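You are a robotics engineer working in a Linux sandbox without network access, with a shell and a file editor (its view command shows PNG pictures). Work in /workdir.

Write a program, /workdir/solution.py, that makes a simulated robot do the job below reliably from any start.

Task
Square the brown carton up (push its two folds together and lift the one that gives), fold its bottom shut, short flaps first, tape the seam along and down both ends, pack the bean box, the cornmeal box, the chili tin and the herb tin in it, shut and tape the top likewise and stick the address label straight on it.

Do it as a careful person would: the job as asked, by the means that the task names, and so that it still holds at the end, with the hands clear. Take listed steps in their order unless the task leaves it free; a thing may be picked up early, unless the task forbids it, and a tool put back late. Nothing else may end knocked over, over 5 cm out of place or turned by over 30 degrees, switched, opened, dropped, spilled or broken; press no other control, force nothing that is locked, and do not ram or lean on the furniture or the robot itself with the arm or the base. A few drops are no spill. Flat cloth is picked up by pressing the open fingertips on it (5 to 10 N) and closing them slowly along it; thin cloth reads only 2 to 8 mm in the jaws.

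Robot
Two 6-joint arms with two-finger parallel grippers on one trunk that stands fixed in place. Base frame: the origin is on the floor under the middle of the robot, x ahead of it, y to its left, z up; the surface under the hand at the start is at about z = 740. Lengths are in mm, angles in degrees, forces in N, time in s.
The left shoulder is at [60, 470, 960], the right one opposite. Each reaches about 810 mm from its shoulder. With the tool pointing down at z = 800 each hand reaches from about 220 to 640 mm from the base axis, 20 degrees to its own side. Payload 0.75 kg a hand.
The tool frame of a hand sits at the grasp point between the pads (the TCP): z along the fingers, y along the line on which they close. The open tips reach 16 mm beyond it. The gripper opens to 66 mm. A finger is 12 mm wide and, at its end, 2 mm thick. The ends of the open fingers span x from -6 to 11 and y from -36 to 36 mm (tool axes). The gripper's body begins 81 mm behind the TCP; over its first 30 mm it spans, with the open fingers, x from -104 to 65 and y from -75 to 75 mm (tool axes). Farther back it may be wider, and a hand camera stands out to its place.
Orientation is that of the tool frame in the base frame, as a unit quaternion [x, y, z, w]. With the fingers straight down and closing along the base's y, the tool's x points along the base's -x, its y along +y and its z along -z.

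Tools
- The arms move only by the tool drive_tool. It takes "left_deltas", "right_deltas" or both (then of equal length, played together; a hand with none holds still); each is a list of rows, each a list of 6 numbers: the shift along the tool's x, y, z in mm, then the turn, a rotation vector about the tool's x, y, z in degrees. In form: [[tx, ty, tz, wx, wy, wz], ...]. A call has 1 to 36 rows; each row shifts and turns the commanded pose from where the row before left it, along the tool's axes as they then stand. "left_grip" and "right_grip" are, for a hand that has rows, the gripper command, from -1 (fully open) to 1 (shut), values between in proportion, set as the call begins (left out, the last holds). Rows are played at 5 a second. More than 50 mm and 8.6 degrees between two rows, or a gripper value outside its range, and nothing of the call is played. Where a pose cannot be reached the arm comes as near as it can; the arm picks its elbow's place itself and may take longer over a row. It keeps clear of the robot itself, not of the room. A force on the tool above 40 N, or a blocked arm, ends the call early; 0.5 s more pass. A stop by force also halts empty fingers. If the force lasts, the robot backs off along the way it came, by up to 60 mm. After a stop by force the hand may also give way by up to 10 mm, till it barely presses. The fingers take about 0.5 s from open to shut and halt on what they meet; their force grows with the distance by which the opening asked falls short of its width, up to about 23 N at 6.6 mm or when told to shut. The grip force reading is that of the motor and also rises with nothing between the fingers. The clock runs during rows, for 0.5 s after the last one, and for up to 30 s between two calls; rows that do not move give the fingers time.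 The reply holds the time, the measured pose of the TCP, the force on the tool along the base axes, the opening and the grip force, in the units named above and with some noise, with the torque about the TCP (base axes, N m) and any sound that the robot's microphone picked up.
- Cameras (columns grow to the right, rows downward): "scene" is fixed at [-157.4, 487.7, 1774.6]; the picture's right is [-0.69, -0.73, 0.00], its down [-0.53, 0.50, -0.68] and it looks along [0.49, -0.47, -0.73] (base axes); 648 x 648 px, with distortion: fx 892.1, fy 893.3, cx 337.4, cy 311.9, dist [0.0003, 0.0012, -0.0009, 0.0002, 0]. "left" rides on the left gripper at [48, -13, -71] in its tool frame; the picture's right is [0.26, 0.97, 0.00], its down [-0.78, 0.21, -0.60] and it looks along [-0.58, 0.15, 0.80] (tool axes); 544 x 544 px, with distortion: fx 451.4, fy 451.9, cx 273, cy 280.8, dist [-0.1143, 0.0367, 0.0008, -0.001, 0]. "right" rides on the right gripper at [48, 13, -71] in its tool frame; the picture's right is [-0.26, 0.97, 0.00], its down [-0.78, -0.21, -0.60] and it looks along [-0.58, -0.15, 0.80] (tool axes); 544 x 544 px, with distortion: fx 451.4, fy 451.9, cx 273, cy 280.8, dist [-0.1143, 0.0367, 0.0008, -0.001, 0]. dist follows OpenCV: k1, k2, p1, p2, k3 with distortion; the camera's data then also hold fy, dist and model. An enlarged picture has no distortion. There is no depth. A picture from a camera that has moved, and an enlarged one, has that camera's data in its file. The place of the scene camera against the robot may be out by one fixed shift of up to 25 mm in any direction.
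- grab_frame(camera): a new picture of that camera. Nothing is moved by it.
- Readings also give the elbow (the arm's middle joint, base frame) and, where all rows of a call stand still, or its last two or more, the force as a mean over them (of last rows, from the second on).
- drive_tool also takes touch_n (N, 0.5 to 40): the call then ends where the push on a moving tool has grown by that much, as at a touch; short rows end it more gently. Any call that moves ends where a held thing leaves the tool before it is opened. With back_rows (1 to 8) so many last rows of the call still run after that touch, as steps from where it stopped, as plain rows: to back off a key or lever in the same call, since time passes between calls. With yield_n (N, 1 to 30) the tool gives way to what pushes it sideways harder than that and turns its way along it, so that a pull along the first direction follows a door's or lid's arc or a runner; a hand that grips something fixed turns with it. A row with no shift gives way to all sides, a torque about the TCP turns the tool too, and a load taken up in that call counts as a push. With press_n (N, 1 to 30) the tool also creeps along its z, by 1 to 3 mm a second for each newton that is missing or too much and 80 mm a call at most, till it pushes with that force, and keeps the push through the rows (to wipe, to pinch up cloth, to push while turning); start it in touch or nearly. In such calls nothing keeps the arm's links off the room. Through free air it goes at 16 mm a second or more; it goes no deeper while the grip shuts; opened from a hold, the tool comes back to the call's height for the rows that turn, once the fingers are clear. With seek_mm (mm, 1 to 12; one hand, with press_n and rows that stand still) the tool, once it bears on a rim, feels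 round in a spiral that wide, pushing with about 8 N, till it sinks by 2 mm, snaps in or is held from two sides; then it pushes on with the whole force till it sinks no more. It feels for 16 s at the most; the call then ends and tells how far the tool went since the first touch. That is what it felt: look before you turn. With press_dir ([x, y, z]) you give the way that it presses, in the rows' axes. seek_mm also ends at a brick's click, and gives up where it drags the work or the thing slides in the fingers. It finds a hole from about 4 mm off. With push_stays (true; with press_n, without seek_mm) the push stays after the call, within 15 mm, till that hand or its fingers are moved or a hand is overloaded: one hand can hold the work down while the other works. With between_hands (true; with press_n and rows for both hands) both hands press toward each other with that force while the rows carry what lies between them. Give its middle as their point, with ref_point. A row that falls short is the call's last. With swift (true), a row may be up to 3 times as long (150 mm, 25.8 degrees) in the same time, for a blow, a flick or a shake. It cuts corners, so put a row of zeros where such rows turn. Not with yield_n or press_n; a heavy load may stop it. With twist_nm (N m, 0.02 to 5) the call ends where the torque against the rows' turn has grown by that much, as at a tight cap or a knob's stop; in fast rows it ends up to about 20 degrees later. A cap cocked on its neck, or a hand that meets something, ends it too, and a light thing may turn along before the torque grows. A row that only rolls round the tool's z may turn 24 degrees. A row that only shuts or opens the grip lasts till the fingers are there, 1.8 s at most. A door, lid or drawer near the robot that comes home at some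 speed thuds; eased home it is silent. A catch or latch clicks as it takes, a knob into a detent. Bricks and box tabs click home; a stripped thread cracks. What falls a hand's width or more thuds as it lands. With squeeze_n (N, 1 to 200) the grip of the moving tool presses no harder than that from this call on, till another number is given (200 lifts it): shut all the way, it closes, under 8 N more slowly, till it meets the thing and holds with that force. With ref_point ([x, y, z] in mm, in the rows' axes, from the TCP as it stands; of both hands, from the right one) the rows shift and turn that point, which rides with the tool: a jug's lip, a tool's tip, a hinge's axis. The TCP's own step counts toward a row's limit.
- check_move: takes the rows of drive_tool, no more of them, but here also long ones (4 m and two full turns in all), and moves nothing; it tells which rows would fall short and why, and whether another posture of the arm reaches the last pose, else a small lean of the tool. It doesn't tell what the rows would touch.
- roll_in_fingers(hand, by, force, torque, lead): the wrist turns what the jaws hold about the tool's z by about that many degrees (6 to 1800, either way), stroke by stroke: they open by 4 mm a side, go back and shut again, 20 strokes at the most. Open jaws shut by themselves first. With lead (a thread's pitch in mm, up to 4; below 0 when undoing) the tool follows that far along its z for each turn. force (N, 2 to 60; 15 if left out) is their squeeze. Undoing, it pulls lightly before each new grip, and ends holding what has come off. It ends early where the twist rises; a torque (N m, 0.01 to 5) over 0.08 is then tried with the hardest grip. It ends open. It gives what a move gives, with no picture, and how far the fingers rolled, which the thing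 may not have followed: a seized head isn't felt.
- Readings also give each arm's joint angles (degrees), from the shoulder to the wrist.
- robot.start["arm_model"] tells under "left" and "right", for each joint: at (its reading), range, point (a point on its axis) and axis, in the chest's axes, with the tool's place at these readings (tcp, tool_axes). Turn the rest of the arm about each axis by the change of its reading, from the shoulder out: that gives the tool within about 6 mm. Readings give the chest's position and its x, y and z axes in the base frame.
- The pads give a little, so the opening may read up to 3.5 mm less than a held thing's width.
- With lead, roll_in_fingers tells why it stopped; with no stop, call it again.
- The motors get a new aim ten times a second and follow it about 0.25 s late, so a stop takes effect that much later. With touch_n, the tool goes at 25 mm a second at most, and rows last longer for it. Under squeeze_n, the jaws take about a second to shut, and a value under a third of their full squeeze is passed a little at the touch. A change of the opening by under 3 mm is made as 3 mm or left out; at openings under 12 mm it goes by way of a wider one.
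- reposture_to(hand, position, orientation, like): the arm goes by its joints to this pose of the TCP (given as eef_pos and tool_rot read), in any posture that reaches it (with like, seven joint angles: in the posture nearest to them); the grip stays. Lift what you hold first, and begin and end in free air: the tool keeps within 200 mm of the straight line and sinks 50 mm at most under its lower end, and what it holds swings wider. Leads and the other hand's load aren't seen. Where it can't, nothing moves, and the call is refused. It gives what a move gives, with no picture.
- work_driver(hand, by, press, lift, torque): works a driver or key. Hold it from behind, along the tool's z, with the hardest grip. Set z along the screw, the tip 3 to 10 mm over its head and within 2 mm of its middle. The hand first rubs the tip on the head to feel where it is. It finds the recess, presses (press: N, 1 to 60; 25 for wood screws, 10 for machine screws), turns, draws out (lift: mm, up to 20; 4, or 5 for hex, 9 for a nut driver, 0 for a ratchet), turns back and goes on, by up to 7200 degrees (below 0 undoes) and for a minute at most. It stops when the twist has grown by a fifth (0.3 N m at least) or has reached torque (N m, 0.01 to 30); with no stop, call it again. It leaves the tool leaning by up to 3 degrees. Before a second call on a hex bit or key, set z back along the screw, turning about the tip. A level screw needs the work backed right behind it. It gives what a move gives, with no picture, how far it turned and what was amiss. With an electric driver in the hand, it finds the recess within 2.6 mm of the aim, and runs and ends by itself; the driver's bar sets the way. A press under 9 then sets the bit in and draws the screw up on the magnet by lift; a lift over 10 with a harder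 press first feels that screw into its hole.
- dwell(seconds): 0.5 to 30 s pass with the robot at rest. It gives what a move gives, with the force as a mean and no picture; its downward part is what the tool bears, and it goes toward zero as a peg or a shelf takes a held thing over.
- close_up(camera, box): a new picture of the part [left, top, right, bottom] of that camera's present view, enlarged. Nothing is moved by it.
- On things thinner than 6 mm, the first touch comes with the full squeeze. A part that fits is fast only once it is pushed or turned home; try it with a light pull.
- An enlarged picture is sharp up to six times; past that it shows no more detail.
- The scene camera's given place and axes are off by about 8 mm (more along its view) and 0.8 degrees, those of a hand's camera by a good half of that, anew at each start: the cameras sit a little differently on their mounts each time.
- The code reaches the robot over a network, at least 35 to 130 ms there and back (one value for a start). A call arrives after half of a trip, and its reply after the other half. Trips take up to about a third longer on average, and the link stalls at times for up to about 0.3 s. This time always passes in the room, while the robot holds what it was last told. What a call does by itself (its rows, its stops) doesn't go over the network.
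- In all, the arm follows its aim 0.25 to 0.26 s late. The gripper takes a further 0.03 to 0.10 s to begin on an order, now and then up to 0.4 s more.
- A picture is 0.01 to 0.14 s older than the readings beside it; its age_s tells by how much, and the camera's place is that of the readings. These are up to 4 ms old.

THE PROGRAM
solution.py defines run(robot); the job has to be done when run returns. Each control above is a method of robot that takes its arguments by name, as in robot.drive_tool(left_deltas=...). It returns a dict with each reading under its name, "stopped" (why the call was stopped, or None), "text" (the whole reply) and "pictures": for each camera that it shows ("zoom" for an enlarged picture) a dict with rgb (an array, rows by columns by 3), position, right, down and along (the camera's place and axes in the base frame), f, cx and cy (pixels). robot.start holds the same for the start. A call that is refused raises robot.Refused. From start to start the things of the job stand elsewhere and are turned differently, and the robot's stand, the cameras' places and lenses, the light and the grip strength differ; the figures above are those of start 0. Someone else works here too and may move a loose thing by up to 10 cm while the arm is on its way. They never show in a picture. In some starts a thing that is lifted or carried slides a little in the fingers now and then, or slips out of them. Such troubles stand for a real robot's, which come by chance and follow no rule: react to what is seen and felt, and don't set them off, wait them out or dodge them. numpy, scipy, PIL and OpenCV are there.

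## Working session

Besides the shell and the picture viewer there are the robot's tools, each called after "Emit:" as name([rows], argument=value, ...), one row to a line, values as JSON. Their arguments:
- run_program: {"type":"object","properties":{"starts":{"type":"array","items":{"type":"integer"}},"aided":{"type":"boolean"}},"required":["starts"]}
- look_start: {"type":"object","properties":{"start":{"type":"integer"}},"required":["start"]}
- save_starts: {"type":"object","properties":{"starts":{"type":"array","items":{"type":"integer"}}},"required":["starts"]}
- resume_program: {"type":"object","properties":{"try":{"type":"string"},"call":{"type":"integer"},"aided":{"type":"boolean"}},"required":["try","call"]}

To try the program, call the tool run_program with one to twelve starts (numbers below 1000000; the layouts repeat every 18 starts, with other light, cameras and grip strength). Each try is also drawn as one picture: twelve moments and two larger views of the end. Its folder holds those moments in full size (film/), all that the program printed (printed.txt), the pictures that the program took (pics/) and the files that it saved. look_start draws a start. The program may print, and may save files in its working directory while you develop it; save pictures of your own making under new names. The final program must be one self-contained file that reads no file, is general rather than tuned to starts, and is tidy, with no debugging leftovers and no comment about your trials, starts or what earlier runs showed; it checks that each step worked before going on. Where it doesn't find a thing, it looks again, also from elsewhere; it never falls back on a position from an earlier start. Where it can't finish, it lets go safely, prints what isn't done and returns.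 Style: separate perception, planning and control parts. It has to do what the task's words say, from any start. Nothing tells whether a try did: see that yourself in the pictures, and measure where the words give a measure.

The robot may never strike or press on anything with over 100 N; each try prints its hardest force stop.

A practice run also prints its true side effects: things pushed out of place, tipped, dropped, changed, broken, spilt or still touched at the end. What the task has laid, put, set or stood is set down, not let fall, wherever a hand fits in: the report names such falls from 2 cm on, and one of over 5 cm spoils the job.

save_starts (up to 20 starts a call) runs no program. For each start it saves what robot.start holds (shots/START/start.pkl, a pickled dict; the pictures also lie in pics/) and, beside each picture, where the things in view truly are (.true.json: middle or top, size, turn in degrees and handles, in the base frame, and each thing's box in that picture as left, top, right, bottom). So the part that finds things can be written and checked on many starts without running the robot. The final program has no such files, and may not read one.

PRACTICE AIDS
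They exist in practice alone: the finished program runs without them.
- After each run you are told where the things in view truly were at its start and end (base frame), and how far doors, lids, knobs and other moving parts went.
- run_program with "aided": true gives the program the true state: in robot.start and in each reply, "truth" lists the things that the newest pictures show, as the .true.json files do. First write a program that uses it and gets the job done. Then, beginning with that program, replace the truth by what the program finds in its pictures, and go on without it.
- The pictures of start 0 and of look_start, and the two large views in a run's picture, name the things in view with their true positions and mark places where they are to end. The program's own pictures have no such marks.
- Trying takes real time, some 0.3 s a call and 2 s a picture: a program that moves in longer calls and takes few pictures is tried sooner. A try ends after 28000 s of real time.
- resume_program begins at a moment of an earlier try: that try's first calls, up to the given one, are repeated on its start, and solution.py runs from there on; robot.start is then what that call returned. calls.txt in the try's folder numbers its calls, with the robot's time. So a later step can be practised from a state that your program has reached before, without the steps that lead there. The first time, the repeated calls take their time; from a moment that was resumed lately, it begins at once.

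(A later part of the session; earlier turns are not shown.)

```bash
cd /workdir; cat parts/60_control.py parts/65_skills.py
```

```text
# ======================================================================================================================
# Control
# ======================================================================================================================

Push = namedtuple("Push", "pose force point")
Load = namedtuple("Load", "balls weight centre")


class Stopped(Trouble):
    """The robot ended a move early."""


class Arm:
    """One arm: its calibration, where it is meant to be, and the command that gets its soft joints there."""

    GIVE = vec(0.77, 0.29, 0.29, 0.85, 0.45, 1.0)
    SAG = vec(0, 0.135, 0.16, 0.85, 0.55, 1.0)
    FRICTION = vec(0.2, 0.43, 0.44, 0.22, 0.1, 0.3)

    def __init__(self, hand):
        self.hand = hand
        self.nominal, self.chain = Chain(hand), Chain(hand)
        self.offsets, self.mount = np.zeros(6), Pose()
        self.q = self.command = self.load = None
        self.opening = FULL_OPENING
        self.strain, self.lead, self.trim = np.zeros((3, 6))
        self.adrift = True

    @property
    def aim(self):
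        return self.chain.pose(self.q)

    def tool_balls(self, opening=None):
        balls = gripper_balls(self.hand, self.opening if opening is None else opening)
        return balls if self.load is None else np.r_[balls, self.load.balls]

    def waypoint(self, goal, before):
        """Joint angles and the strain beyond them for a Pose, a Push or a posture."""
        if isinstance(goal, np.ndarray):
            return np.r_[goal, np.zeros(6)]
        q = self.chain.solve(goal.pose if isinstance(goal, Push) else goal, np.sign(before[4]))
        if slack(q) < -3:
            raise Trouble(f"a pose is out of the {self.hand} arm's reach")
        strain = self.GIVE * self.chain.torques(q, goal.force, goal.point) if isinstance(goal, Push) else np.zeros(6)
        return np.r_[q, strain]

    def between(self, first, last, straight, count):
        """Waypoints after the first up to the last, along a straight line of the tool or of the joints."""
        shares = np.arange(1, count + 1) / count
        points = first + shares[:, None] * (last - first)
        if straight:
            start, end = self.chain.pose(first[:6]), self.chain.pose(last[:6])
            points[:, :6] = [self.waypoint(start.blend(end, share), first)[:6] for share in shares]
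        return points

    def setting(self, q):
        """The joint command that holds a true posture against the weight of the arm and of its load."""
        sag = self.SAG * self.chain.own_weight(q)
        if self.load is not None:
            sag += self.GIVE * self.chain.torques(q, -self.load.weight * Z, self.chain.pose(q) @ self.load.centre)
        return q - self.offsets - sag + self.trim

    def order(self, point):
        """Takes a waypoint on as the aim; gives the pose to command, with a lead against the joints' friction."""
        self.lead = np.clip(self.lead + 4 * (point[:6] - self.q), np.minimum(self.lead, -self.FRICTION), np.maximum(self.lead, self.FRICTION))
        self.q, self.strain = point[:6], point[6:]
        return self.nominal.pose(self.setting(self.q) + self.strain + self.lead)

    def row_to(self, command):
        step = self.command.inv() @ command
        self.command = command
        return np.r_[step.p, rotvec(step.R)].tolist()


class Hands:
    """Moves both arms in calibrated coordinates and keeps the newest readings."""

    ROWS, ROW_SHIFT, ROW_TURN = 36, 48.0, 8.3

    def __init__(self, robot):
        self.robot, self.reply = robot, robot.start
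        self.arms = {hand: Arm(hand) for hand in HANDS}
        self.sounds = ""
        for hand in HANDS:
            self.adopt(hand)

    def joints_read(self, hand):
        return np.delete(vec(*self.reply[hand + "_joint angles"]), 2)

    def joints(self, hand):
        return self.joints_read(hand) + self.arms[hand].offsets

    def pose(self, hand):
        return self.arms[hand].chain.pose(self.joints(hand))

    def force(self, hand):
        return vec(*self.reply[hand + "_ft_force"])

    def opening(self, hand):
        return self.reply[hand + "_opening"]

    def heard(self, sound):
        return sound in str(self.reply.get("heard"))

    def call(self, tool, **arguments):
        try:
            self.reply = getattr(self.robot, tool)(**arguments)
        except self.robot.Refused as refusal:
            raise Trouble(f"{tool} was refused: {refusal}") from refusal
        self.sounds += str(self.reply.get("heard") or "") + " "
        return self.reply

    def adopt(self, hand):
        """Goes on from where the arm is read to be, when its command is not known."""
        arm = self.arms[hand]
        arm.q, arm.command, arm.adrift = self.joints(hand), arm.nominal.pose(self.joints_read(hand)), True
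        arm.strain, arm.lead, arm.trim = np.zeros((3, 6))

    def anchor(self, hand, q=None):
        """Goes by the joints to a posture in free air, which also makes the command known again."""
        arm = self.arms[hand]
        q = arm.q if q is None else q
        setting = arm.setting(q)
        command = arm.nominal.pose(setting)
        self.call("reposture_to", hand=hand, position=command.p.tolist(), like=np.insert(setting, 2, 0).tolist(),
                  orientation=Rotation.from_matrix(command.R).as_quat().tolist())
        arm.q, arm.command, arm.adrift = q, command, False
        arm.strain, arm.lead = np.zeros((2, 6))

    def move(self, goals, step=30.0, turn=6.0, hold=0, opening=None, **options):
        """Takes each named hand through its goals, both in step: straight to a Pose or Push, by joints to a posture.

        A row goes no farther than step and turn; hold adds still rows; opening gives hands a new opening at the start.
        """
        goals = {hand: way if isinstance(way, list) else [way] for hand, way in goals.items()}
        tracks = {hand: [np.r_[self.arms[hand].q, self.arms[hand].strain]] for hand in goals}
        for leg in range(max(map(len, goals.values()))):
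            legs, count = {}, 1
            for hand, way in goals.items():
                arm, goal, first = self.arms[hand], way[min(leg, len(way) - 1)], tracks[hand][-1]
                legs[hand] = first, arm.waypoint(goal, first), not isinstance(goal, np.ndarray)
                probe = np.r_[[first], arm.between(*legs[hand], 4)]
                poses = [arm.chain.pose(point[:6] + point[6:]) for point in probe]
                shift, angle = 4 * np.max([a.gap(b) for a, b in zip(poses, poses[1:])], 0)
                swing = 4 * np.abs(np.diff(probe[:, :6], axis=0)).max()
                count = max(count, int(np.ceil(max(shift / step, angle / turn, swing / 12) - 0.01)))
            for hand in goals:
                tracks[hand] += list(self.arms[hand].between(*legs[hand], count))
        for hand, track in tracks.items():
            if np.abs(np.diff(np.array(track)[:, :6], axis=0)).max() > 60:
                raise Trouble(f"the {hand} wrist would have to turn over on the way")
        self.play({hand: track[1:] + track[-1:] * hold for hand, track in tracks.items()}, opening or {}, options)

    def play(self, tracks, opening, options):
        rows = {hand: [] for hand in tracks}
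        for points in zip(*tracks.values()):
            orders = {hand: self.arms[hand].order(point) for hand, point in zip(tracks, points)}
            sizes = [vec(*self.arms[hand].command.gap(order)) / (self.ROW_SHIFT, self.ROW_TURN)
                     for hand, order in orders.items()]
            for parts in range(int(np.max(sizes)) + 1, 0, -1):
                for hand, order in orders.items():
                    rows[hand].append(self.arms[hand].row_to(self.arms[hand].command.blend(order, 1 / parts)))
        for hand, width in opening.items():
            self.arms[hand].opening = width
            options[hand + "_grip"] = 1 - 2 * width / FULL_OPENING
        for start in range(0, len(next(iter(rows.values()))), self.ROWS):
            reply = self.call("drive_tool", **{hand + "_deltas": rows[hand][start:start + self.ROWS] for hand in rows},
                              **options)
            why = reply["stopped"] or next((key for key in reply if "out of reach" in key), None)
            if why:
                for hand in tracks:
                    self.adopt(hand)
                raise Stopped(why)
        if "press_n" in options:
            for hand in tracks:
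                self.adopt(hand)

    def grip(self, hand, width, **options):
        """Opens or shuts a hand where it is; gives the opening reached."""
        arm = self.arms[hand]
        self.play({hand: [np.r_[arm.q, arm.strain]] * 4}, {hand: width}, options)
        return self.opening(hand)

    def withdraw(self, hand, shift):
        """Shifts a hand from where it is read to be."""
        self.move({hand: self.pose(hand).moved(shift)})

    def settle(self, *hands):
        """Takes out what the joints fall short by in free air; half of it counts as friction and half as a lasting error."""
        for _ in range(4):
            if all(self.pose(hand).gap(self.arms[hand].aim)[0] < 1.3 for hand in hands):
                return
            for hand in hands:
                arm = self.arms[hand]
                lack = arm.q - self.joints(hand)
                lack[np.abs(lack) < 0.08] = 0
                lead = np.sign(lack) * np.maximum(arm.lead * np.sign(lack), 0.6 * arm.FRICTION)
                arm.lead = np.clip(np.where(lack, lead, arm.lead) + 0.4 * lack, -1, 1)
                arm.trim = np.clip(arm.trim + 0.4 * lack, -0.6, 0.6)
            self.move({hand: self.arms[hand].q for hand in hands}, hold=1)
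# ======================================================================================================================
# Skills: perception, planning and control joined
# ======================================================================================================================

PARKED = vec(-10, -20, 120, 0, 60, 0)
OVERVIEWS = {"left": [(27, 8, 84, -20, 104, -48), (33, 16, 75, 14, 110, 20), (28, 42, 31, 26, 106, 81),
                      (46, 40, 36, 25, 109, 69), (42, 41, 37, 25, 86, 86)],
             "right": [(-37, 15, 73, 2, 113, -23), (-6, 16, 75, -3, 114, -22), (18, 21, 68, 8, 115, 5),
                       (56, 35, 45, -24, 110, -85)]}
# Postures that differ in every joint while the camera stays on the table.
CALIBRATION_POSTURES = {
    "left": [(-6, 32, 86, 66, 98, 57), (45, 45, 30, 27, 69, 43), (21, 38, 63, 47, 76, 130), (31, -26, 157, 131, 28, 24),
             (28, 40, 31, 4, 116, -94), (93, 36, 74, -66, 94, -107), (74, 50, 55, -91, 48, -119),
             (91, -2, 123, -70, 53, -147), (78, 62, 38, -75, 84, -18), (54, 24, 105, 165, 15, -103)],
    "right": [(27, 47, 65, 67, 76, 55), (39, 46, 30, 28, 103, 19), (75, 54, 48, -52, 101, 59), (76, 7, 148, -91, 80, 23),
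              (66, 58, 43, -76, 107, -62), (74, 15, 128, -100, 54, -158), (87, 48, 47, -57, 79, -160),
              (-30, 10, 127, 66, 63, -116), (-17, 19, 125, 79, 72, -83), (17, -25, 136, 86, 20, 47)]}
# Where each kind of thing is sought: the middle of a square and half its side.
SEARCH = {**dict.fromkeys(GOODS, (level(450, 100, TABLE), 330)), "label": (level(500, 120, TABLE), 220),
          "tape gun": (level(540, -580, TABLE), 240), "flat carton": (level(400, -160, TABLE), 250)}


class Worker:
    """Moves about the scene, looks at it and carries small things."""

    def __init__(self, robot):
        self.hands, self.scene = Hands(robot), Scene()
        self.arms = self.hands.arms
        self.casts = dict.fromkeys(HANDS, np.zeros(2))

    def space(self, hand, without=(), opening=None):
        return Space(self.arms[hand], self.scene.blocks(without), self.arms[OTHER[hand]], opening)

    def spaces(self, without=(), more=()):
        """The room of each arm while the other one is out of its way."""
        return {hand: Space(self.arms[hand], [*self.scene.blocks(without), *more], opening=GRASP_OPENING) for hand in HANDS}

    def travel(self, hand, goal, opening=None, without=()):
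        """Goes round all that is in the way to a tool pose or a posture."""
        arm = self.arms[hand]
        q = arm.chain.solve(goal) if isinstance(goal, Pose) else goal
        if slack(q) < -1:
            raise Trouble(f"a pose is out of the {hand} arm's reach")
        if arm.adrift:
            self.hands.anchor(hand)
        way, arm.trim = self.space(hand, without, opening).route(q), np.zeros(6)
        self.hands.move({hand: way}, step=40, turn=7.5, opening=None if opening is None else {hand: opening})

    def park(self, *hands):
        for hand in hands:
            if np.abs(self.arms[hand].q - PARKED).max() > 5:
                self.travel(hand, PARKED)

    def snap(self, hand):
        picture = self.hands.robot.grab_frame(camera=hand)["pictures"][hand]
        view = View(picture, hand, self.hands.joints_read(hand), self.hands.opening(hand))
        view.cast = self.casts[hand]
        view.place(self.hands.pose(hand), self.arms[hand].mount)
        other = self.arms[OTHER[hand]]
        centres, radii = other.chain.balls(self.hands.joints(other.hand), other.tool_balls())
        view.hide(centres[0], radii)
        return view

    def look(self, hand, target, azimuth, tilt, distance):
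        """A view of a point from about one direction, in the handiest posture that has room."""
        arm, space, options = self.arms[hand], self.space(hand, opening=FULL_OPENING), []
        for cost, pose in gazes(hand, target, azimuth, tilt, distance):
            q = arm.chain.solve(pose)
            if slack(q) > 4:
                options.append((cost + norm((q - arm.q) * (1, 1, 1, 0.5, 0.5, 0.4)) / 4, q))
        for _, q in sorted(options, key=lambda option: option[0]):
            if space.clearances(q)[0] > Space.MARGIN:
                self.travel(hand, q, FULL_OPENING)
                return self.snap(hand)
        raise Trouble(f"the {hand} hand has no room to look from")

    def tour(self, postures):
        """Views from each hand's postures, one hand after the other."""
        views = []
        for hand in HANDS:
            self.park(OTHER[hand])
            for q in postures[hand]:
                self.travel(hand, vec(*q), FULL_OPENING)
                views.append(self.snap(hand))
        return views

    def survey(self):
        """Calibrates arms and cameras on the marks of the scene, and finds all the things."""
        views = self.tour({hand: OVERVIEWS[hand] + CALIBRATION_POSTURES[hand] for hand in HANDS})
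        self.park("right")
        errors, marks = calibrate(views)
        tops = marks[np.abs(marks[:, 2] - TABLE - GOODS_HEIGHT - 1) < 9, 2]
        rise = Z * (np.median(tops) - TABLE - GOODS_HEIGHT if len(tops) > 10 else 0)
        for hand, arm in self.arms.items():
            arm.offsets, arm.mount = errors[hand]
            arm.q, arm.chain.shoulder = arm.q + arm.offsets, arm.chain.shoulder - rise
            own = [view for view in views if view.hand == hand]
            self.casts[hand] = np.median([np.median(view.chroma()[view.open > 0], 0) for view in own], 0)
            for view in own:
                view.cast = self.casts[hand]
                view.place(arm.chain.pose(view.joints + arm.offsets), arm.mount)
        for name, kind in KINDS.items():
            self.scene.spots[name] = find(views, kind, *SEARCH[name]) or self.seek(name)
        self.scene.fixed, self.scene.bare = [find_leaflet(marks - rise)], bare_places(views, self.scene.spots["flat carton"])

    def seek(self, name):
        """Looks the table over for a thing."""
        for postures in (OVERVIEWS, CALIBRATION_POSTURES):
            spot = find(self.tour(postures), KINDS[name], *SEARCH[name])
            if spot is not None:
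                return spot
        raise Trouble(f"the {name} is not to be seen")

    def relocate(self, hand, name):
        """Finds a thing again that is not where it was last seen."""
        last = self.scene.spots[name]
        view = self.look(hand, last.p, -45 * SIDE[hand], 12, 400)
        self.scene.spots[name] = find([view], KINDS[name], last, 170) or self.seek(name)

    def verify(self, view, name):
        """Corrects a thing's spot from a near view; raises Trouble where it has been moved."""
        spot = find([view], KINDS[name], self.scene.spots[name], 15, 12)
        if spot is None:
            self.relocate(view.hand, name)
            raise Trouble(f"the {name} was not where it had been")
        self.scene.spots[name] = spot
        return spot

    def pick(self, hand, name, grasp, skew=BASE):
        """Lifts a box or tin off the table; grasp is the tool's pose in its frame once it is held."""
        self.travel(hand, hover(self.scene.spots[name] @ skew @ grasp), FULL_OPENING)
        pose = self.verify(self.snap(hand), name) @ skew @ grasp
        self.hands.move({hand: pose.ahead(-40)}, opening={hand: GRASP_OPENING})
        self.hands.settle(hand)
        self.hands.move({hand: pose}, step=12)
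        self.hands.grip(hand, 0, squeeze_n=12)
        self.hands.move({hand: [pose.moved(Z * 15), pose.moved(Z * 70)]}, step=15)
        body = blocks_of(GOODS[name], grasp.inv())[0]
        self.arms[hand].load, self.arms[hand].opening = Load(body.balls(), 1.2, body.pose.p), GOODS_WIDTH
        self.check_hold(hand, name)

    def check_hold(self, hand, name):
        if not GOODS_WIDTH - 8 < self.hands.opening(hand) < GOODS_WIDTH + 4:
            self.arms[hand].load = None
            self.hands.grip(hand, FULL_OPENING)
            self.relocate(hand, name)
            raise Trouble(f"the {name} is not in the hand")

    def set_down(self, hand, name, grasp, place):
        pose = place @ grasp
        self.travel(hand, pose.moved(Z * 70), without=[name])
        self.scene.spots[name] = place
        self.check_hold(hand, name)
        self.hands.move({hand: pose.moved(Z * 12)}, step=20)
        self.hands.move({hand: pose}, step=5)
        self.arms[hand].load = None
        self.hands.grip(hand, GRASP_OPENING)
        self.hands.move({hand: [pose.ahead(-40), hover(pose)]})

    def shift(self, name, places):
        """Takes a box or tin to one of the places; False if no hand can."""
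        plan = plan_shift(self.spaces([name]), name, self.scene.spots[name], places)
        if plan is None:
            return False
        hand, skew, grasp, place = plan
        self.park(OTHER[hand])
        self.pick(hand, name, grasp, skew)
        self.set_down(hand, name, grasp, place)
        return True

    def bring(self, name, space, grasps, room):
        """Takes a box or tin out of a room to where the arm of a space can get it, if need be by way of another place."""
        def places(arm_space, choice, blocks):
            return (place for place in free_places(self.scene, name, blocks) if best_grasp(arm_space, place, choice)[0] > 9)

        if self.shift(name, places(space, grasps, room)):
            return True
        left, plumb = self.spaces([name])["left"], goods_grasps(name, [0])
        flat = blocks_of(FLAT, self.scene.spots["flat carton"]) if "flat carton" in self.scene.spots else []
        return (best_grasp(left, self.scene.spots[name], plumb)[0] <= 6
                and self.shift(name, places(left, plumb, [Box(block.pose, -block.half - 25, block.half + 25) for block in flat]))
                and self.shift(name, places(space, grasps, room)))
```

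```bash
cd /workdir; sed -n 1,230p parts/70_job.py
```

```text
# ======================================================================================================================
# The job
# ======================================================================================================================

# From where the standing carton is looked at, in this order: hand, azimuth, tilt and distance.
VIEWPOINTS = [("left", -60, 55, 400), ("right", 150, 12, 350), ("right", 75, 66, 380), ("left", -80, 30, 380),
              ("right", 40, 45, 420), ("left", -35, 45, 420)]


class Job(Worker):
    """The steps of the job, each of which checks its own outcome."""

    def __init__(self, robot):
        super().__init__(robot)
        self.sites = self.holding = None

    def stands_in(self, name, room):
        return gap_between(blocks_of(GOODS[name], self.scene.spots[name]), room) < -8

    def make_room(self):
        """Chooses where to work, and moves the goods that stand there, or that could not be fetched once the carton does."""
        spots = self.scene.spots
        self.sites = choose_sites(self.spaces([*GOODS, "flat carton", "table"]), spots["flat carton"])
        room = working_room(self.sites, spots["flat carton"])
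        carton = Carton.standing(upright_spot(self.sites.station), 90, (0, -28, 0, -28), True).blocks()

        def later(name):
            return self.spaces([name, "flat carton"], carton)["left"]

        for _ in range(2 * len(GOODS)):
            hindering = [name for name in GOODS if self.stands_in(name, room)]
            remote = [name for name in GOODS if best_grasp(later(name), spots[name], goods_grasps(name))[0] < 6]
            if not any(self.bring(name, later(name), goods_grasps(name, (0, 12, -12)), room) for name in hindering + remote):
                break
        if hindering:
            raise Trouble("the goods could not be put aside")

    def sight_flat(self):
        last = self.scene.spots["flat carton"]
        self.park("left")
        view = self.look("right", last @ vec(0, -HALF_WIDTH, 0), 30, 12, 420)
        spot = find([view], FLAT, last, 130, 45) or self.seek("flat carton")
        (x, y, yaw), _, _ = fit_outline([view], "brown", lambda v: Carton.lying(level(v[0], v[1], TABLE, v[2]), 2).solids(),
                                        (*spot.p[:2], spot.yaw), (8, 8, 3), (9, 6, 4, 3))
        self.scene.spots["flat carton"] = level(x, y, TABLE, yaw)
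        return self.scene.spots["flat carton"]

    def place_flat(self):
        """Drags the flat carton, one end at a time, to where both hands reach its folds."""
        goal = self.sites.flat
        for _ in range(8):
            spot = self.sight_flat()
            misses = {along: norm(goal @ (Y * along) - spot @ (Y * along)) for along in (70, -220)}
            if max(misses.values()) < 14:
                return
            along = 70 if misses[70] > 14 else -220
            space = self.space("right", ["flat carton", "table"], 0)
            ways = [[flat_drag(spot.blend(goal, share), along, turn) for share in (0, 0.5, 1)] for turn in range(0, 360, 30)]
            way = max(ways, key=lambda poses: space.rate(poses) - abs(self.arms["right"].chain.solve(poses[0])[5]) / 50)
            self.travel("right", way[0].moved(Z * 40), 0)
            self.hands.move({"right": way[0].moved(Z * 3)}, step=12)
            self.hands.move({"right": way[:1] * 5 + way[1:]}, step=10, press_n=6)
            self.hands.withdraw("right", Z * 50)
        raise Trouble("the flat carton could not be drawn into place")

    def sight_tube(self, spot):
        """Finds the lying carton, however far it is open; gives its spot and its corner's angle."""
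        def build(values):
            return Carton.lying(level(*values[:2], TABLE, values[2]), values[3])

        starts = [(spot.p[0], spot.p[1] + shift, spot.yaw, corner) for corner in range(2, 136, 22) for shift in (-50, 0, 50, 100)]
        views, middle = [], spot @ vec(-30, 0, 75)
        for round_ in range(2):
            views += [self.look("right", middle, 40 + 40 * round_, 35, 400), self.look("left", middle, -55 - 25 * round_, 45, 420)]
            values = find_carton(views, build, starts, (16, 16, 5, 10))
            if values is not None:
                self.scene.spots.pop("flat carton", None)
                self.scene.carton = build(values)
                return level(*values[:2], TABLE, values[2]), max(values[3], 2)
        raise Trouble("the carton is not to be made out")

    def lift_fold(self, spot, corner, rise):
        """Pushes the folds together and lifts the right one, rise above its middle; True if it came along."""
        hands = self.hands
        outward = {hand: spot.y * SIDE[hand] for hand in HANDS}
        starts = {"left": fold_stop(spot, corner).moved(outward["left"] * 8),
                  "right": fold_hook(spot, corner).moved(outward["right"] * 8 + Z * rise)}
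        for hand, opening in (("right", FULL_OPENING), ("left", 0)):
            self.travel(hand, starts[hand].ahead(-50), opening)
        hands.move({hand: starts[hand].moved(Z * 6) for hand in HANDS}, step=12)
        hands.move({"left": pressing(starts["left"], -3 * Z), "right": starts["right"]}, step=4)
        hands.settle("right")
        stages = [(corner, 3)] + [stage for stage in ((2.1, 15), (4, 24), (10, 26), (20, 16), (32, 9), (45, 5)) if stage[0] > corner]
        hands.move({"left": [pressing(fold_stop(spot, angle), force * outward["right"] - 3 * Z) for angle, force in stages],
                    "right": [pressing(fold_hook(spot, angle).moved(Z * rise * (angle < 20)), force * outward["left"])
                              for angle, force in stages]}, step=7)
        view = self.snap("right")
        return max((corner, 45), key=lambda angle: likeness([view], "brown", Carton.lying(spot, angle).solids())) >= 45

    def bend_over(self, spot, corner):
        """Opens the carton on, and bends it so far past square that it springs back to square; gives its spot."""
        hands, tube = self.hands, spot.moved(spot.y * ((self.sites.tube.p - spot.p) @ spot.y))
        stages = [(spot.blend(tube, share), corner + (90 - corner) * share) for share in np.linspace(0.1, 1, 10)]
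        hands.move({"left": [pressing(fold_stop(*stage).moved(Z * 3), -4 * spot.y) for stage in stages],
                    "right": [pressing(fold_hook(*stage), 4 * spot.y) for stage in stages]}, step=12)
        hands.move({"right": pressing(top_drag(tube, 90), 4 * spot.y - 18 * Z)}, step=5, turn=3)
        away = fold_stop(tube, 90).ahead(-30)
        hands.move({"left": [away, away.moved(tube.y * 110 + Z * 130)]})
        hands.move({"right": [pressing(top_drag(tube, angle), np.interp(angle, (100, 135), (-18, -7)) * Z + 3 * spot.y)
                              for angle in np.linspace(94, 135, 10)]}, step=8)
        hands.call("dwell", seconds=8)
        hands.move({"right": [pressing(top_drag(tube, angle), -4 * Z) for angle in np.linspace(130, 105, 6)]
                    + [top_drag(tube, 100).moved(Z * 50)]}, step=12)
        return tube

    def square(self):
        spot, corner = self.scene.spots["flat carton"], 2
        for rise in (1, -2, 4, 1, 7):
            if self.lift_fold(spot, corner, rise):
                spot = self.bend_over(spot, max(corner, 45))
            else:
                self.hands.move({hand: self.hands.pose(hand).ahead(-50).moved(Y * 10 * SIDE[hand]) for hand in HANDS})
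            self.scene.carton = Carton.lying(spot, 90)
            spot, corner = self.sight_tube(spot)
            if corner > 80:
                return
        raise Trouble("the carton would not stay square")

    def stand(self):
        """Takes the tube by a short flap and stands it on the station, bottom up."""
        hands, tube = self.hands, self.scene.carton
        goal = Carton.standing(self.sites.station, tube.corner, (0, 0, 0, 0), False)
        pinch = flap_pinch(tube)
        self.park("left")
        self.travel("right", (tube.pose @ pinch).ahead(-50), 40)
        hands.move({"right": tube.pose @ pinch}, step=12)
        if not 0.5 < hands.grip("right", 0, squeeze_n=200) < 7:
            raise Trouble("the flap is not in the hand")
        hands.move({"right": [frame @ pinch for frame in turning_up(tube, goal)]}, step=20)
        hands.move({"right": goal.pose @ pinch}, step=6)
        hands.grip("right", 30)
        hands.move({"right": (goal.pose @ pinch).ahead(-50)}, step=15)
        self.scene.carton = goal

    def sight_carton(self, hands=HANDS):
        """Finds the standing carton again: where it is, how square it is and how its upper flaps stand."""
        known = self.scene.carton

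        def build(values):
            return Carton(level(*values[:2], known.pose.p[2], values[2]), values[3], values[4:], known.lower)

        place = vec(*known.pose.p[:2], known.pose.yaw, known.corner)
        starts = [np.r_[place, known.upper]]
        starts += [np.r_[place, known.with_flaps({side: angle}).upper] for side in range(4) for angle in (0, 45)]
        views = []
        for hand, *viewpoint in (entry for entry in VIEWPOINTS if entry[0] in hands):
            views.append(self.look(hand, known.pose.p - Z * 25, *viewpoint))
            if len(views) == 3:
                starts += [starts[0] + np.r_[x, y, np.zeros(6)] for x in (-60, 0, 60) for y in (-60, 0, 60)]
            values = find_carton(views, build, starts, (12, 12, 4, 3, 12, 12, 12, 12)) if len(views) > 1 else None
            if values is not None:
                self.scene.carton = build(values)
                return self.scene.carton
        raise Trouble("the carton is not to be made out")

    def fold_short(self, side):
        """Bends a short flap so far in that it stays nearly shut."""
        hands, carton = self.hands, self.scene.carton
        farthest = 131 if carton.lower.any() else 138

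        def pull(angle, depth):
            return flap_pull(carton, side, angle, 1, 1 if side == FAR else -1, depth, 46 if side == FAR else 42)

        first = max(carton.upper[side] - 4, -10)
        self.travel("right", pull(first, -35), 0)
        hands.move({"right": [pull(angle, np.interp(angle, (first, first + 3, 30, 60), (0, 8, 6, 2)))
                              for angle in np.r_[first, np.linspace(first + 3, farthest, 24)]]}, step=10)
        hands.call("dwell", seconds=6)
        hands.move({"right": [pull(122, 0), pull(108, 0), pull(108, -130)]})
        self.scene.carton = carton.with_flaps({side: 78})

    def fold_shorts(self):
        self.sight_carton()
        self.park("left")
        self.fold_short(FAR)
        self.sight_carton()
        self.park("left")
        self.fold_short(NEAR)
        self.sight_carton()

    def fold_longs(self):
        """Folds the long flaps over the short ones, which the right hand holds down till the first one covers them."""
        hands, carton = self.hands, self.scene.carton

        def push(side, first, last, depth):
            return [flap_push(carton, side, angle, depth) for angle in np.linspace(first, last, int(abs(last - first) / 5) + 2)]

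        self.travel("right", short_flap_hold(carton, 110), FULL_OPENING)
        self.travel("left", flap_push(carton, LEFT, carton.upper[LEFT], -25), 0)
        hands.move({"right": short_flap_hold(carton, 35)})
        hands.move({"right": short_flap_hold(carton, -6)}, step=6)
        hands.move({"left": push(LEFT, carton.upper[LEFT], 35, 6)}, step=8, hold=1)
        hands.move({"right": [short_flap_hold(carton, 40), short_flap_hold(carton, 110),
                              short_flap_hold(carton, 120).moved(-carton.pose.y * 100)]})
        hands.move({"left": push(LEFT, 35, 88, 3)}, step=10)
        self.scene.carton = carton.with_flaps({LEFT: 85})
        self.travel("right", flap_push(carton, RIGHT, carton.upper[RIGHT], -25), 0)
        hands.move({"right": push(RIGHT, carton.upper[RIGHT], 50, 6) + push(RIGHT, 55, 88, 3)}, step=8)
        hands.call("dwell", seconds=3)
        hands.move({"left": push(LEFT, 70, 45, -5) + [flap_push(carton, LEFT, 45, -70).moved(carton.pose.y * 50)]})
        self.scene.carton = carton.with_flaps({LEFT: 60, RIGHT: 76, FAR: 88, NEAR: 88})
        self.hold_down(self.sight_carton(["left"]), -55)
        hands.move({"right": [flap_push(carton, RIGHT, 88, -35), flap_push(carton, RIGHT, 88, -70).moved(-carton.pose.y * 70)]})
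        self.scene.carton = self.scene.carton.with_flaps(dict.fromkeys(range(4), 90))
        self.sight_carton(["right"])

    def hold_down(self, carton, along):
        """The left hand presses both long flaps shut, and the carton onto the table."""
        if self.holding != along:
            self.let_up(carton)
            self.travel("left", straddle(carton, along, 75).moved(carton.pose.y * 6), FULL_OPENING)
            self.hands.move({"left": [straddle(carton, along, 8), pressing(straddle(carton, along, 0), -22 * Z)]}, step=10)
            self.holding = along

    def let_up(self, carton):
        if self.holding is not None:
            along, self.holding = self.holding, None
            self.hands.move({"left": [straddle(carton, along, 30), straddle(carton, along, 75).moved(carton.pose.y * 150)]})

    def take_gun(self):
```

```bash
cd /workdir; sed -n 231,450p parts/70_job.py; cat dev/stage.py dev/h.py dev/exp.py dev/ck.py
```

```text
        hands, arm, spot = self.hands, self.arms["right"], self.scene.spots["tape gun"]
        spot = self.verify(self.look("right", spot @ vec(-160, 40, 40), spot.yaw, 20, 340), "tape gun")
        pose = spot.moved(Z * GUN_HEIGHT) @ GUN_GRASP
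        self.travel("right", pose.ahead(-90), 48)
        hands.settle("right")
        hands.move({"right": pose}, step=15)
        hands.grip("right", 0, squeeze_n=200)
        balls = np.vstack([block.balls() for block in blocks_of(GUN, GUN_HELD.inv() @ Pose(-Z * GUN_HEIGHT))])
        arm.load = Load(balls, GUN_WEIGHT, GUN_HELD.inv() @ GUN_CENTRE)
        hands.move({"right": pose.moved(Z * 120)}, step=15, hold=4)
        arm.opening = hands.opening("right")

    def put_gun_back(self):
        hands, pose = self.hands, self.scene.spots["tape gun"].moved(Z * GUN_HEIGHT) @ GUN_HELD
        self.travel("right", pose.moved(Z * 110), without=["tape gun"])
        hands.move({"right": pose.moved(Z * 30)}, step=20)
        hands.settle("right")
        hands.move({"right": pose.moved(Z * 7)}, step=6)
        hands.grip("right", 40)
        self.arms["right"].load = None
        hands.move({"right": [pose.moved(Z * 7).ahead(-40), pose.ahead(-110)]}, step=15)

    def roll(self, carton, face, places, force):
        """Rolls the gun through places along and above the seam, making up for the arm's lag, and on the top for its force.

        Yields for each place whether tape was heard to come off, and how far the hand is ahead of its aim for want of a surface.
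        """
        hands, roller, shift = self.hands, GUN_HELD.inv().p, np.zeros(2)
        way = np.eye(2)[np.argmax(np.abs(force))] * np.sign(force)
        for place in places:
            hands.move({"right": gun_at(carton, face, *(place + shift), force)}, step=6, turn=2)
            error = ((hands.pose("right") @ roller - self.arms["right"].aim @ roller) @ carton.pose.R)[::2]
            shift -= 0.5 * (error + shift) * (way == 0)
            if way[1]:
                shift[1] += 0.3 * (hands.force("right")[2] + GUN_WEIGHT + force[1])
            shift = np.clip(shift, -16, 16)
            yield hands.heard("rip"), error @ way

    def tape_far_end(self, carton):
        """Rolls tape up the far wall and over its rim."""
        hands, touch = self.hands, HALF_LENGTH + CARD + ROLLER
        self.hold_down(carton, -55)
        self.travel("right", gun_at(carton, FAR, touch + 32, -48).pose)
        for force in (6.8, 7.3, 7.8):
            hands.move({"right": gun_at(carton, FAR, touch + 14, -48)}, step=10)
            rips = [ripped for ripped, _ in self.roll(carton, FAR, [(touch, z) for z in range(-48, 13, 5)], (-force, 0))]
            hands.move({"right": [gun_at(carton, FAR, touch + 10, 20), gun_at(carton, FAR, touch + 14, 40)]}, step=8, turn=2)
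            if sum(rips) > END_STRETCHES:
                return
        raise Trouble("the tape did not take on the far end")

    def tape_top(self, carton):
        """Rolls tape along the seam; the left hand makes way once half of it holds the flaps."""
        hands, top, first, last = self.hands, ROLLER + CARD / 2, HALF_LENGTH - 22, TAPE_STRETCH - HALF_LENGTH
        self.hold_down(carton, -55)
        hands.move({"right": [gun_at(carton, TOP, first, top + height) for height in (26, 10)]}, step=10)
        way, taken = np.r_[first, first, np.arange(first, -HALF_LENGTH, -6)], first
        for along, (ripped, _) in zip(way, self.roll(carton, TOP, [(x, top) for x in way], (0, -13))):
            taken = along if ripped else taken
            if along < -8:
                self.let_up(carton)
            if taken - along > 1.5 * TAPE_STRETCH or taken < last:
                break
        hands.move({"right": gun_at(carton, TOP, along, top + 26)}, step=10)
        if taken - along > 1.5 * TAPE_STRETCH:
            raise Trouble("the tape did not take along the top")

    def turn_wrist(self, pose):
        """Takes the gun to a pose that needs the wrist bent the other way."""
        arm = self.arms["right"]
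        self.hands.move({"right": arm.chain.turn_over(arm.q, arm.chain.solve(pose, -np.sign(arm.q[4])), GUN_HELD.inv().p)}, step=15)

    def tape_near_end(self, carton):
        """Rolls tape down the near wall, and draws the gun away till the tape parts."""
        hands, touch = self.hands, -HALF_LENGTH - CARD - ROLLER
        hands.move({"right": gun_at(carton, TOP, touch, 38)}, step=10)
        self.turn_wrist(gun_at(carton, NEAR, touch - 14, 24).pose)
        self.hold_down(carton, 5)
        hands.move({"right": gun_at(carton, NEAR, touch - 14, -10)}, step=10)
        hands.move({"right": gun_at(carton, NEAR, touch, -10, (2, 0))}, step=5, hold=1)
        rips, way = 0, np.r_[-6, np.arange(-8, -44, -5)]
        for height, (ripped, ahead) in zip(way, self.roll(carton, NEAR, [(touch, z) for z in way], (6.8, -0.5))):
            rips += ripped
            if ahead > 11:
                break
        hands.move({"right": gun_at(carton, NEAR, touch - 10, height + 6)}, step=6, turn=2)
        hands.move({"right": [gun_at(carton, NEAR, touch - 14, 20), gun_at(carton, NEAR, touch - 20, 110)]}, step=15)
        self.let_up(carton)
        self.turn_wrist(gun_at(carton, TOP, touch, 120).pose)
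        if rips < END_STRETCHES:
            raise Trouble("the tape did not take on the near end")

    def tape(self):
        carton = self.scene.carton
        self.take_gun()
        self.tape_far_end(carton)
        self.tape_top(carton)
        self.tape_near_end(carton)
        self.put_gun_back()

    def flip(self):
        """Clamps the carton between both hands' fingertips and turns it over in the air."""
        hands, carton = self.hands, self.sight_carton()
        first, last = level(*carton.pose.p[:2], TABLE, carton.pose.yaw), upright_spot(self.sites.station)

        def clamp(spot, rise, gap, roll):
            return {hand: wall_clamp(spot.moved(Z * rise), hand, gap, roll) for hand in HANDS}

        for hand, pose in clamp(first, 0, 45, 90).items():
            self.travel(hand, pose, 0)
        hands.move(clamp(first, 0, 12, 90), step=15)
        hands.settle(*HANDS)
        hands.move(clamp(first, 0, -8, 90), step=5, hold=2)
        way = [clamp(first, 60, -8, 90)]
        way += [clamp(first.blend(last, turn / 180), min(110, 150 - abs(turn - 90)), -8, 90 + turn) for turn in range(15, 181, 15)]
        hands.move({hand: [poses[hand] for poses in way] for hand in HANDS}, step=15)
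        hands.move(clamp(last, 15, -8, 270), step=12)
        hands.move(clamp(last, -2, -8, 270), step=5, hold=2)
        hands.move(clamp(last, 0, 30, 270), step=10)
        hands.move(clamp(last, 110, 60, 270))
        self.scene.carton = Carton.standing(last, 180 - carton.corner, carton.lower, True)
        self.sight_carton()

    def bend_longs(self, sense, farthest):
        """Bends both long flaps at once, so that the carton stays put: outward (sense -1) or back in (1)."""
        hands, carton, sides = self.hands, self.scene.carton, {"left": LEFT, "right": RIGHT}

        def touch(hand, angle, depth):
            pose = flap_pull(carton, sides[hand], angle, sense, -sense * SIDE[hand], 0, 46 if sense < 0 else -35)
            return pose.moved(-Z * depth if sense < 0 else -Y * SIDE[hand] * depth)

        starts = {hand: sense * carton.upper[side] for hand, side in sides.items()}
        for hand in HANDS:
            self.travel(hand, touch(hand, starts[hand], -35), 0)
        hands.move({hand: [touch(hand, angle, 3) for angle in np.linspace(starts[hand], farthest, 12)] for hand in HANDS}, step=8, hold=2)
        hands.move({hand: [touch(hand, angle, -10) for angle in (farthest - 15, farthest - 30)]
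                    + [touch(hand, farthest - 30, -10).moved(Z * 60)] for hand in HANDS}, step=15)
        self.scene.carton = carton.with_flaps(dict.fromkeys(sides.values(), sense * (farthest - 27)))
        self.sight_carton()

    def spread(self):
        self.bend_longs(-1, 63)

    def unspread(self):
        self.bend_longs(1, 12)

    def fetch(self, name):
        """Gets a box or tin into the right hand's reach, putting others aside where they hinder that; gives the grasp."""
        spots, grasps = self.scene.spots, packing_grasps(name)
        room = [Box(self.scene.carton.pose, (-170, 0, -WALL), (60, HALF_WIDTH + 210, 0)), Box(spots[name], (-170, -90, 0), (170, 90, 50))]
        others = [other for other in GOODS if other != name and other in spots and self.stands_in(other, room)]
        for other in [None, *others]:
            if other:
                self.shift(other, free_places(self.scene, other, room))
            space = self.spaces([name])["right"]
            if best_grasp(space, spots[name], grasps)[0] > 5 or self.bring(name, space, grasps, []):
                return best_grasp(space, spots[name], grasps)[1]
        raise Trouble(f"the {name} cannot be brought to the right hand")

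    def pack(self, name):
        """Sets a box or tin into the carton with the right hand."""
        hands, grasp = self.hands, self.fetch(name)
        self.park("left")
        self.pick("right", name, grasp)
        pose = packing_pose(self.scene.carton, name, grasp)
        self.travel("right", pose.moved(Z * 190), without=[name])
        self.check_hold("right", name)
        hands.settle("right")
        hands.move({"right": pose.moved(Z * 15)}, step=20)
        hands.move({"right": pose}, step=5)
        self.arms["right"].load = None
        del self.scene.spots[name]
        hands.grip("right", 58)
        hands.move({"right": [pose.ahead(-20), pose.ahead(-20).moved(Z * 170)]}, step=20)

    def pack_all(self):
        for name in GOODS:
            self.pack(name)

    def peel_label(self, place):
        """The left hand peels the label off its feeder and holds it over a place."""
        hands = self.hands
        self.park("right")
        view = self.look("left", self.scene.spots["label"].p + Z * LABEL_HEIGHT, -20, 20, 280)
        feeder = self.verify(view, "label").moved(Z * LABEL_HEIGHT)
        self.travel("left", label_pinch(feeder, -95, 10), 20)
        hands.move({"left": [label_pinch(feeder, -72, 0), label_pinch(feeder, -46, 0)]}, step=6)
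        hands.settle("left")
        hands.grip("left", 0, squeeze_n=200)
        hands.move({"left": [label_pinch(feeder, *at) for at in ((-46, 15), (-75, 60), (-85, 110), (-85, 170))]}, step=12)
        hands.move({"left": label_pinch(place, -17, 125)})
        hanging = Box(place @ Pose((-17, 0, 125), rot(Y, 47)), (35, -25, -1), (90, 25, 1))
        view = self.look("right", hanging.pose.p, 120, 35, 300)
        if np.median(view.sample(view.tint("bright"), view.project(hanging.balls()[:, :3]))) < 0.7:
            raise Trouble("the label is not in the hand")

    def label(self):
        """The left hand lays the label on the left flap, over the tape's edge; the right one dabs it down."""
        hands, place = self.hands, self.sight_carton().pose @ Pose((0, 30, CARD / 2))
        self.peel_label(place)
        self.travel("right", dab(place, 50, 70).moved(-Y * 130), 0)
        hands.move({"left": label_pinch(place, -17, 100)}, step=10)
        hands.settle("left")
        hands.move({"left": [label_pinch(place, *at) for at in ((-17, 80), (-17, 66), (-27, 45), (-38, 22), (-42, 13))]}, step=5)
        hands.move({"right": [dab(place, 30, 40).moved(-Y * 20), dab(place, 30, 14)]})
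        hands.move({"right": pressing(dab(place, 30, 0), -6 * Z)}, step=4, hold=2)
        hands.grip("left", 10)
        hands.move({"left": label_pinch(place, -70, 16)}, step=5)
        hands.move({"left": label_pinch(place, -110, 70).moved(Y * 100)})
        way = [dab(place, 30, 18)]
        for along in (10, -15, -45, 45):
            way += [dab(place, along, 18), *[pressing(dab(place, along, 0), -6 * Z)] * 3, dab(place, along, 18)]
        hands.move({"right": way}, step=8)
        spot = find([self.look("right", place.p, 90, 15, 330)], STUCK_LABEL, place, 40, 30)
        if spot is None or abs(wrap(spot.yaw - place.yaw, 180)) > 8:
            raise Trouble("the label does not lie straight on the carton")
"""runs stages of the Job with checkpoints; resumes by matching robot.start"""
from h import *
import glob,re
_fit=sol.fit_outline
def _logged(*a,**k):
    r=_fit(*a,**k); log('   fit',r[0],'+-',r[1],round(r[2],2)); return r
sol.fit_outline=_logged
def checkpoint(P,J,name):
    H=J.hands; r,rep=H.robot,H.reply; H.robot=None; H.reply={a:b for a,b in rep.items() if a not in('pictures','text')}
    with open(f'ck_{P.calls:04d}_{name}.pkl','wb') as f: pickle.dump((H.reply['time'],H.reply['left_joint angles']+H.reply['right_joint angles']),f); pickle.dump((P.calls,name,J.__dict__,P.truth),f)
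    H.robot,H.reply=r,rep; log(f'== CK {P.calls} before {name} t={rep["time"]}')
def begin(robot):
    s=os.getcwd().split('_start')[-1]; st=robot.start
    P=Proxy(robot); J=Job(P); name=None
    if st['time']>0:
        best=None
        for f in sorted(glob.glob(f'/workdir/runs/*_start{s}/ck_*.pkl')):
            with open(f,'rb') as fh: t,q=pickle.load(fh)
            e=abs(t-st['time'])+np.abs(vec(*q)-(st['left_joint angles']+st['right_joint angles'])).sum()
            if best is None or e<=best[0]: best=e,f
        with open(best[1],'rb') as fh: pickle.load(fh); P.calls,name,d,P.truth=pickle.load(fh)
        J.__dict__.update(d); J.hands.robot=P; J.hands.reply=st; log('resumed',best)
    P.hands=J.hands; P.scene=None
    f=f'/workdir/runs/scene_{s}.pkl'
    if 'scene' in (st.get('pictures') or {}) and st['time']==0: pickle.dump({a:b for a,b in st['pictures']['scene'].items()},open(f,'wb'))
    if os.path.exists(f): P.scene=dv.View(pickle.load(open(f,'rb')))
    return P,J,name
def report(P,J):
    K=J.scene.carton; f=J.scene.spots.get('flat carton')
    P.peek((K.pose.p-Z*40) if K else f.p-Y*60 if f else vec(400,-100,740),330); P.carton()
    if K: log('   est',K.pose.p,'yaw',round(K.pose.yaw,1),'corner',round(K.corner,1),K.upper)
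    elif f: log('   est',f.p,round(f.yaw-90,1))
def stages(robot,names,until=None,loud=(),tape=None,init=None):
    P,J,first=begin(robot)
    if tape is not None:
        import tp; tp.watch(P,J,tape)
    if init: init(P,J)
    names=names[names.index(first) if first else 0:]
    for n in names:
        if n!=first and n!='survey': P.quiet=True; J.hands.call('dwell',seconds=0.5); checkpoint(P,J,n)
        if n==until: break
        P.quiet=n not in loud
        try: getattr(J,n)() if isinstance(n,str) else n(P,J)
        except Trouble as e: log('TROUBLE',n,e,[f'{f.name}:{f.lineno}' for f in traceback.extract_tb(e.__traceback__)[1:]]); report(P,J); break
        report(P,J)
    else: P.quiet=True; J.hands.call('dwell',seconds=0.5); checkpoint(P,J,'end')
    return P,J
"""dev harness: logging proxy, checkpoints, scene peeks"""
import pickle, os, sys, time, traceback
from sol import *
import sol, dv
np.set_printoptions(precision=1,suppress=True,linewidth=220)
log=dv.log
CAL11={'left':([-.44,-.64,.27,1.09,-.04,-.37],[3.6,.3,-9.4,-.29,.27,.17]),'right':([.62,-.01,-.62,-1.81,.6,-1.71],[-.4,.06,-1.04,-.41,-.11,-.24])}
class Proxy:
    dry=False; owed=''
    def __init__(s,robot,calls=0):
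        s.r=robot; s.calls=calls; s.start=robot.start; s.Refused=robot.Refused; s.truth={}; s.hands=None; s.quiet=False; s.n=0; s.scene=None; s.tag=''; s.fresh={}; s.note(robot.start)
        with open('replies.pkl','ab') as fh: pickle.dump((calls,{a:b for a,b in robot.start.items() if a not in('pictures','text')}),fh)
    def note(s,r):
        if r.get('pictures'): s.fresh={t['name']:t for t in r.get('truth') or []}; s.truth.update(s.fresh)
    def __getattr__(s,name):
        if name.startswith('__'): raise AttributeError(name)
        def f(**k):
            r=getattr(s.r,name)(**k); s.calls+=1; s.note(r); H=s.hands
            if name=='close_up': s.owed+=str(r.get('heard') or '')
            elif s.owed: r['heard']=s.owed+' '+str(r.get('heard') or ''); s.owed=''
            with open('replies.pkl','ab') as fh: pickle.dump((s.calls,{a:b for a,b in r.items() if a not in('pictures','text')}),fh)
            if name in('drive_tool',) and H and not s.quiet:
                H.reply=r
                for h in HANDS:
                    if h+'_deltas' in k:
                        m=H.pose(h); a=H.arms[h].aim
                        log(f"#{s.calls} {h[0]}",m.p.round().astype(int),'e',m.p-a.p,'F',H.force(h).round().astype(int),'op',r[h+'_opening'],'q',H.joints(h).astype(int),r.get('heard') or '')
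            if r.get('stopped'): log('  STOP',s.calls,r['stopped'][:160])
            for x in r:
                if 'out of reach' in x: log('  OOR',s.calls,str(r[x])[:160])
            for c,p in (r.get('pictures') or {}).items():
                s.n+=1; nm=f'v{s.n:03d}_{s.tag or k.get("camera")}'; s.tag=''
                cv2.imwrite(nm+'.jpg',p['rgb'][:,:,::-1],[1,92])
                if k.get('camera')!='scene' and H:
                    pickle.dump(dict(pic=p,truth=r.get('truth'),r={a:b for a,b in H.reply.items() if a not in('pictures','truth','text')},cam=k.get('camera'),cal={h:(a.offsets,a.mount,a.chain.shoulder) for h,a in H.arms.items()}),open(nm+'.pkl','wb'))
            return r
        return f
    def peek(s,c,rad=250,tag='s'):
        v=s.scene; u=v.project(c); w=min(324,rad*v.K[0,0]/np.linalg.norm(c-v.pose.p)); u=np.clip(u,w,648-w); s.tag=tag
        s.close_up(camera='scene',box=[int(b) for b in(u[0]-w,u[1]-w,u[0]+w,u[1]+w)])
    def carton(s):
        t=s.truth.get('brown carton',{})
        log('   carton',t.get('centre'),t.get('yaw'),t.get('tilt'),'in',s.truth.get('brown carton inside',{}).get('top'),' '.join(f"{''.join(w[0] for w in k[13:].replace('back','k').split()[:2])}={v['now']:.0f}" for k,v in sorted(s.truth.items()) if 'now' in v))
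    def show(s,*names):
        for k,t in s.fresh.items():
            if any(n in k for n in names): log('   ',k,t.get('centre'),t.get('yaw'),t.get('tilt'),t.get('foot_top_z'))
def rig(robot,resume=None):
    """bench for start 11 with its known calibration"""
    P=Proxy(robot,resume[1] if resume else 0); P.scene=dv.View(pickle.load(open('/workdir/shots/11/start.pkl','rb'))['pictures']['scene'])
    H=Hands(P); P.hands=H
    for h,a in H.arms.items():
        a.offsets=vec(*CAL11[h][0]); a.mount=nudge(vec(*CAL11[h][1])); a.chain.shoulder=a.chain.shoulder-Z*3; H.adopt(h); a.opening=H.opening(h)
    return P,H
O=Pose()
ROOM=[Box(O,(200,-900,600),(900,900,740)),Box(O,(-400,-700,0),(190,700,830)),Box(Pose((590,-220,740),rot(Y,25)),(0,-240,0),(100,240,330))]
def travel(H,h,T,blocks,**k):
    a=H.arms[h]; q=a.chain.solve(T) if isinstance(T,Pose) else T
    if slack(q)<0: raise Trouble(f'unreachable {h} {T.p} {q}')
    if a.adrift: H.anchor(h)
    H.move({h:Space(a,ROOM+blocks,H.arms[OTHER[h]]).route(q)},step=38,turn=7,**k)
from tp import *
NAMES=['near','put_gun_back','flip','spread','pack_all','fold_shorts','unspread','fold_longs','tape','label']
def logfind():
    sl=sol.slide
    def slide(v,m,a,span,*r):
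        o=sl(v,m,a,span,*r)
        if span<10: log('   find',o[0].p,round(o[0].yaw,1),round(o[1],2))
        return o
    sol.slide=slide
def run(robot):
    logfind()
    def init(P,J):
        for a in J.arms.values(): a.trim*=0
        g=Hands.grip
        def grip(s,h,w,**k):
            c=s.pose(h).p; P.peek(c+X*30,120); P.show('address'); r=g(s,h,w,**k); P.peek(c+X*30,120); return r
        Hands.grip=grip
    P,J=stages(robot,NAMES,None,loud=('label',),init=init); P.show('address')
from h import *
def load(f):
    J=Job.__new__(Job)
    with open(f,'rb') as fh: pickle.load(fh); n,name,d,truth=pickle.load(fh)
    J.__dict__.update(d); return J,truth
```

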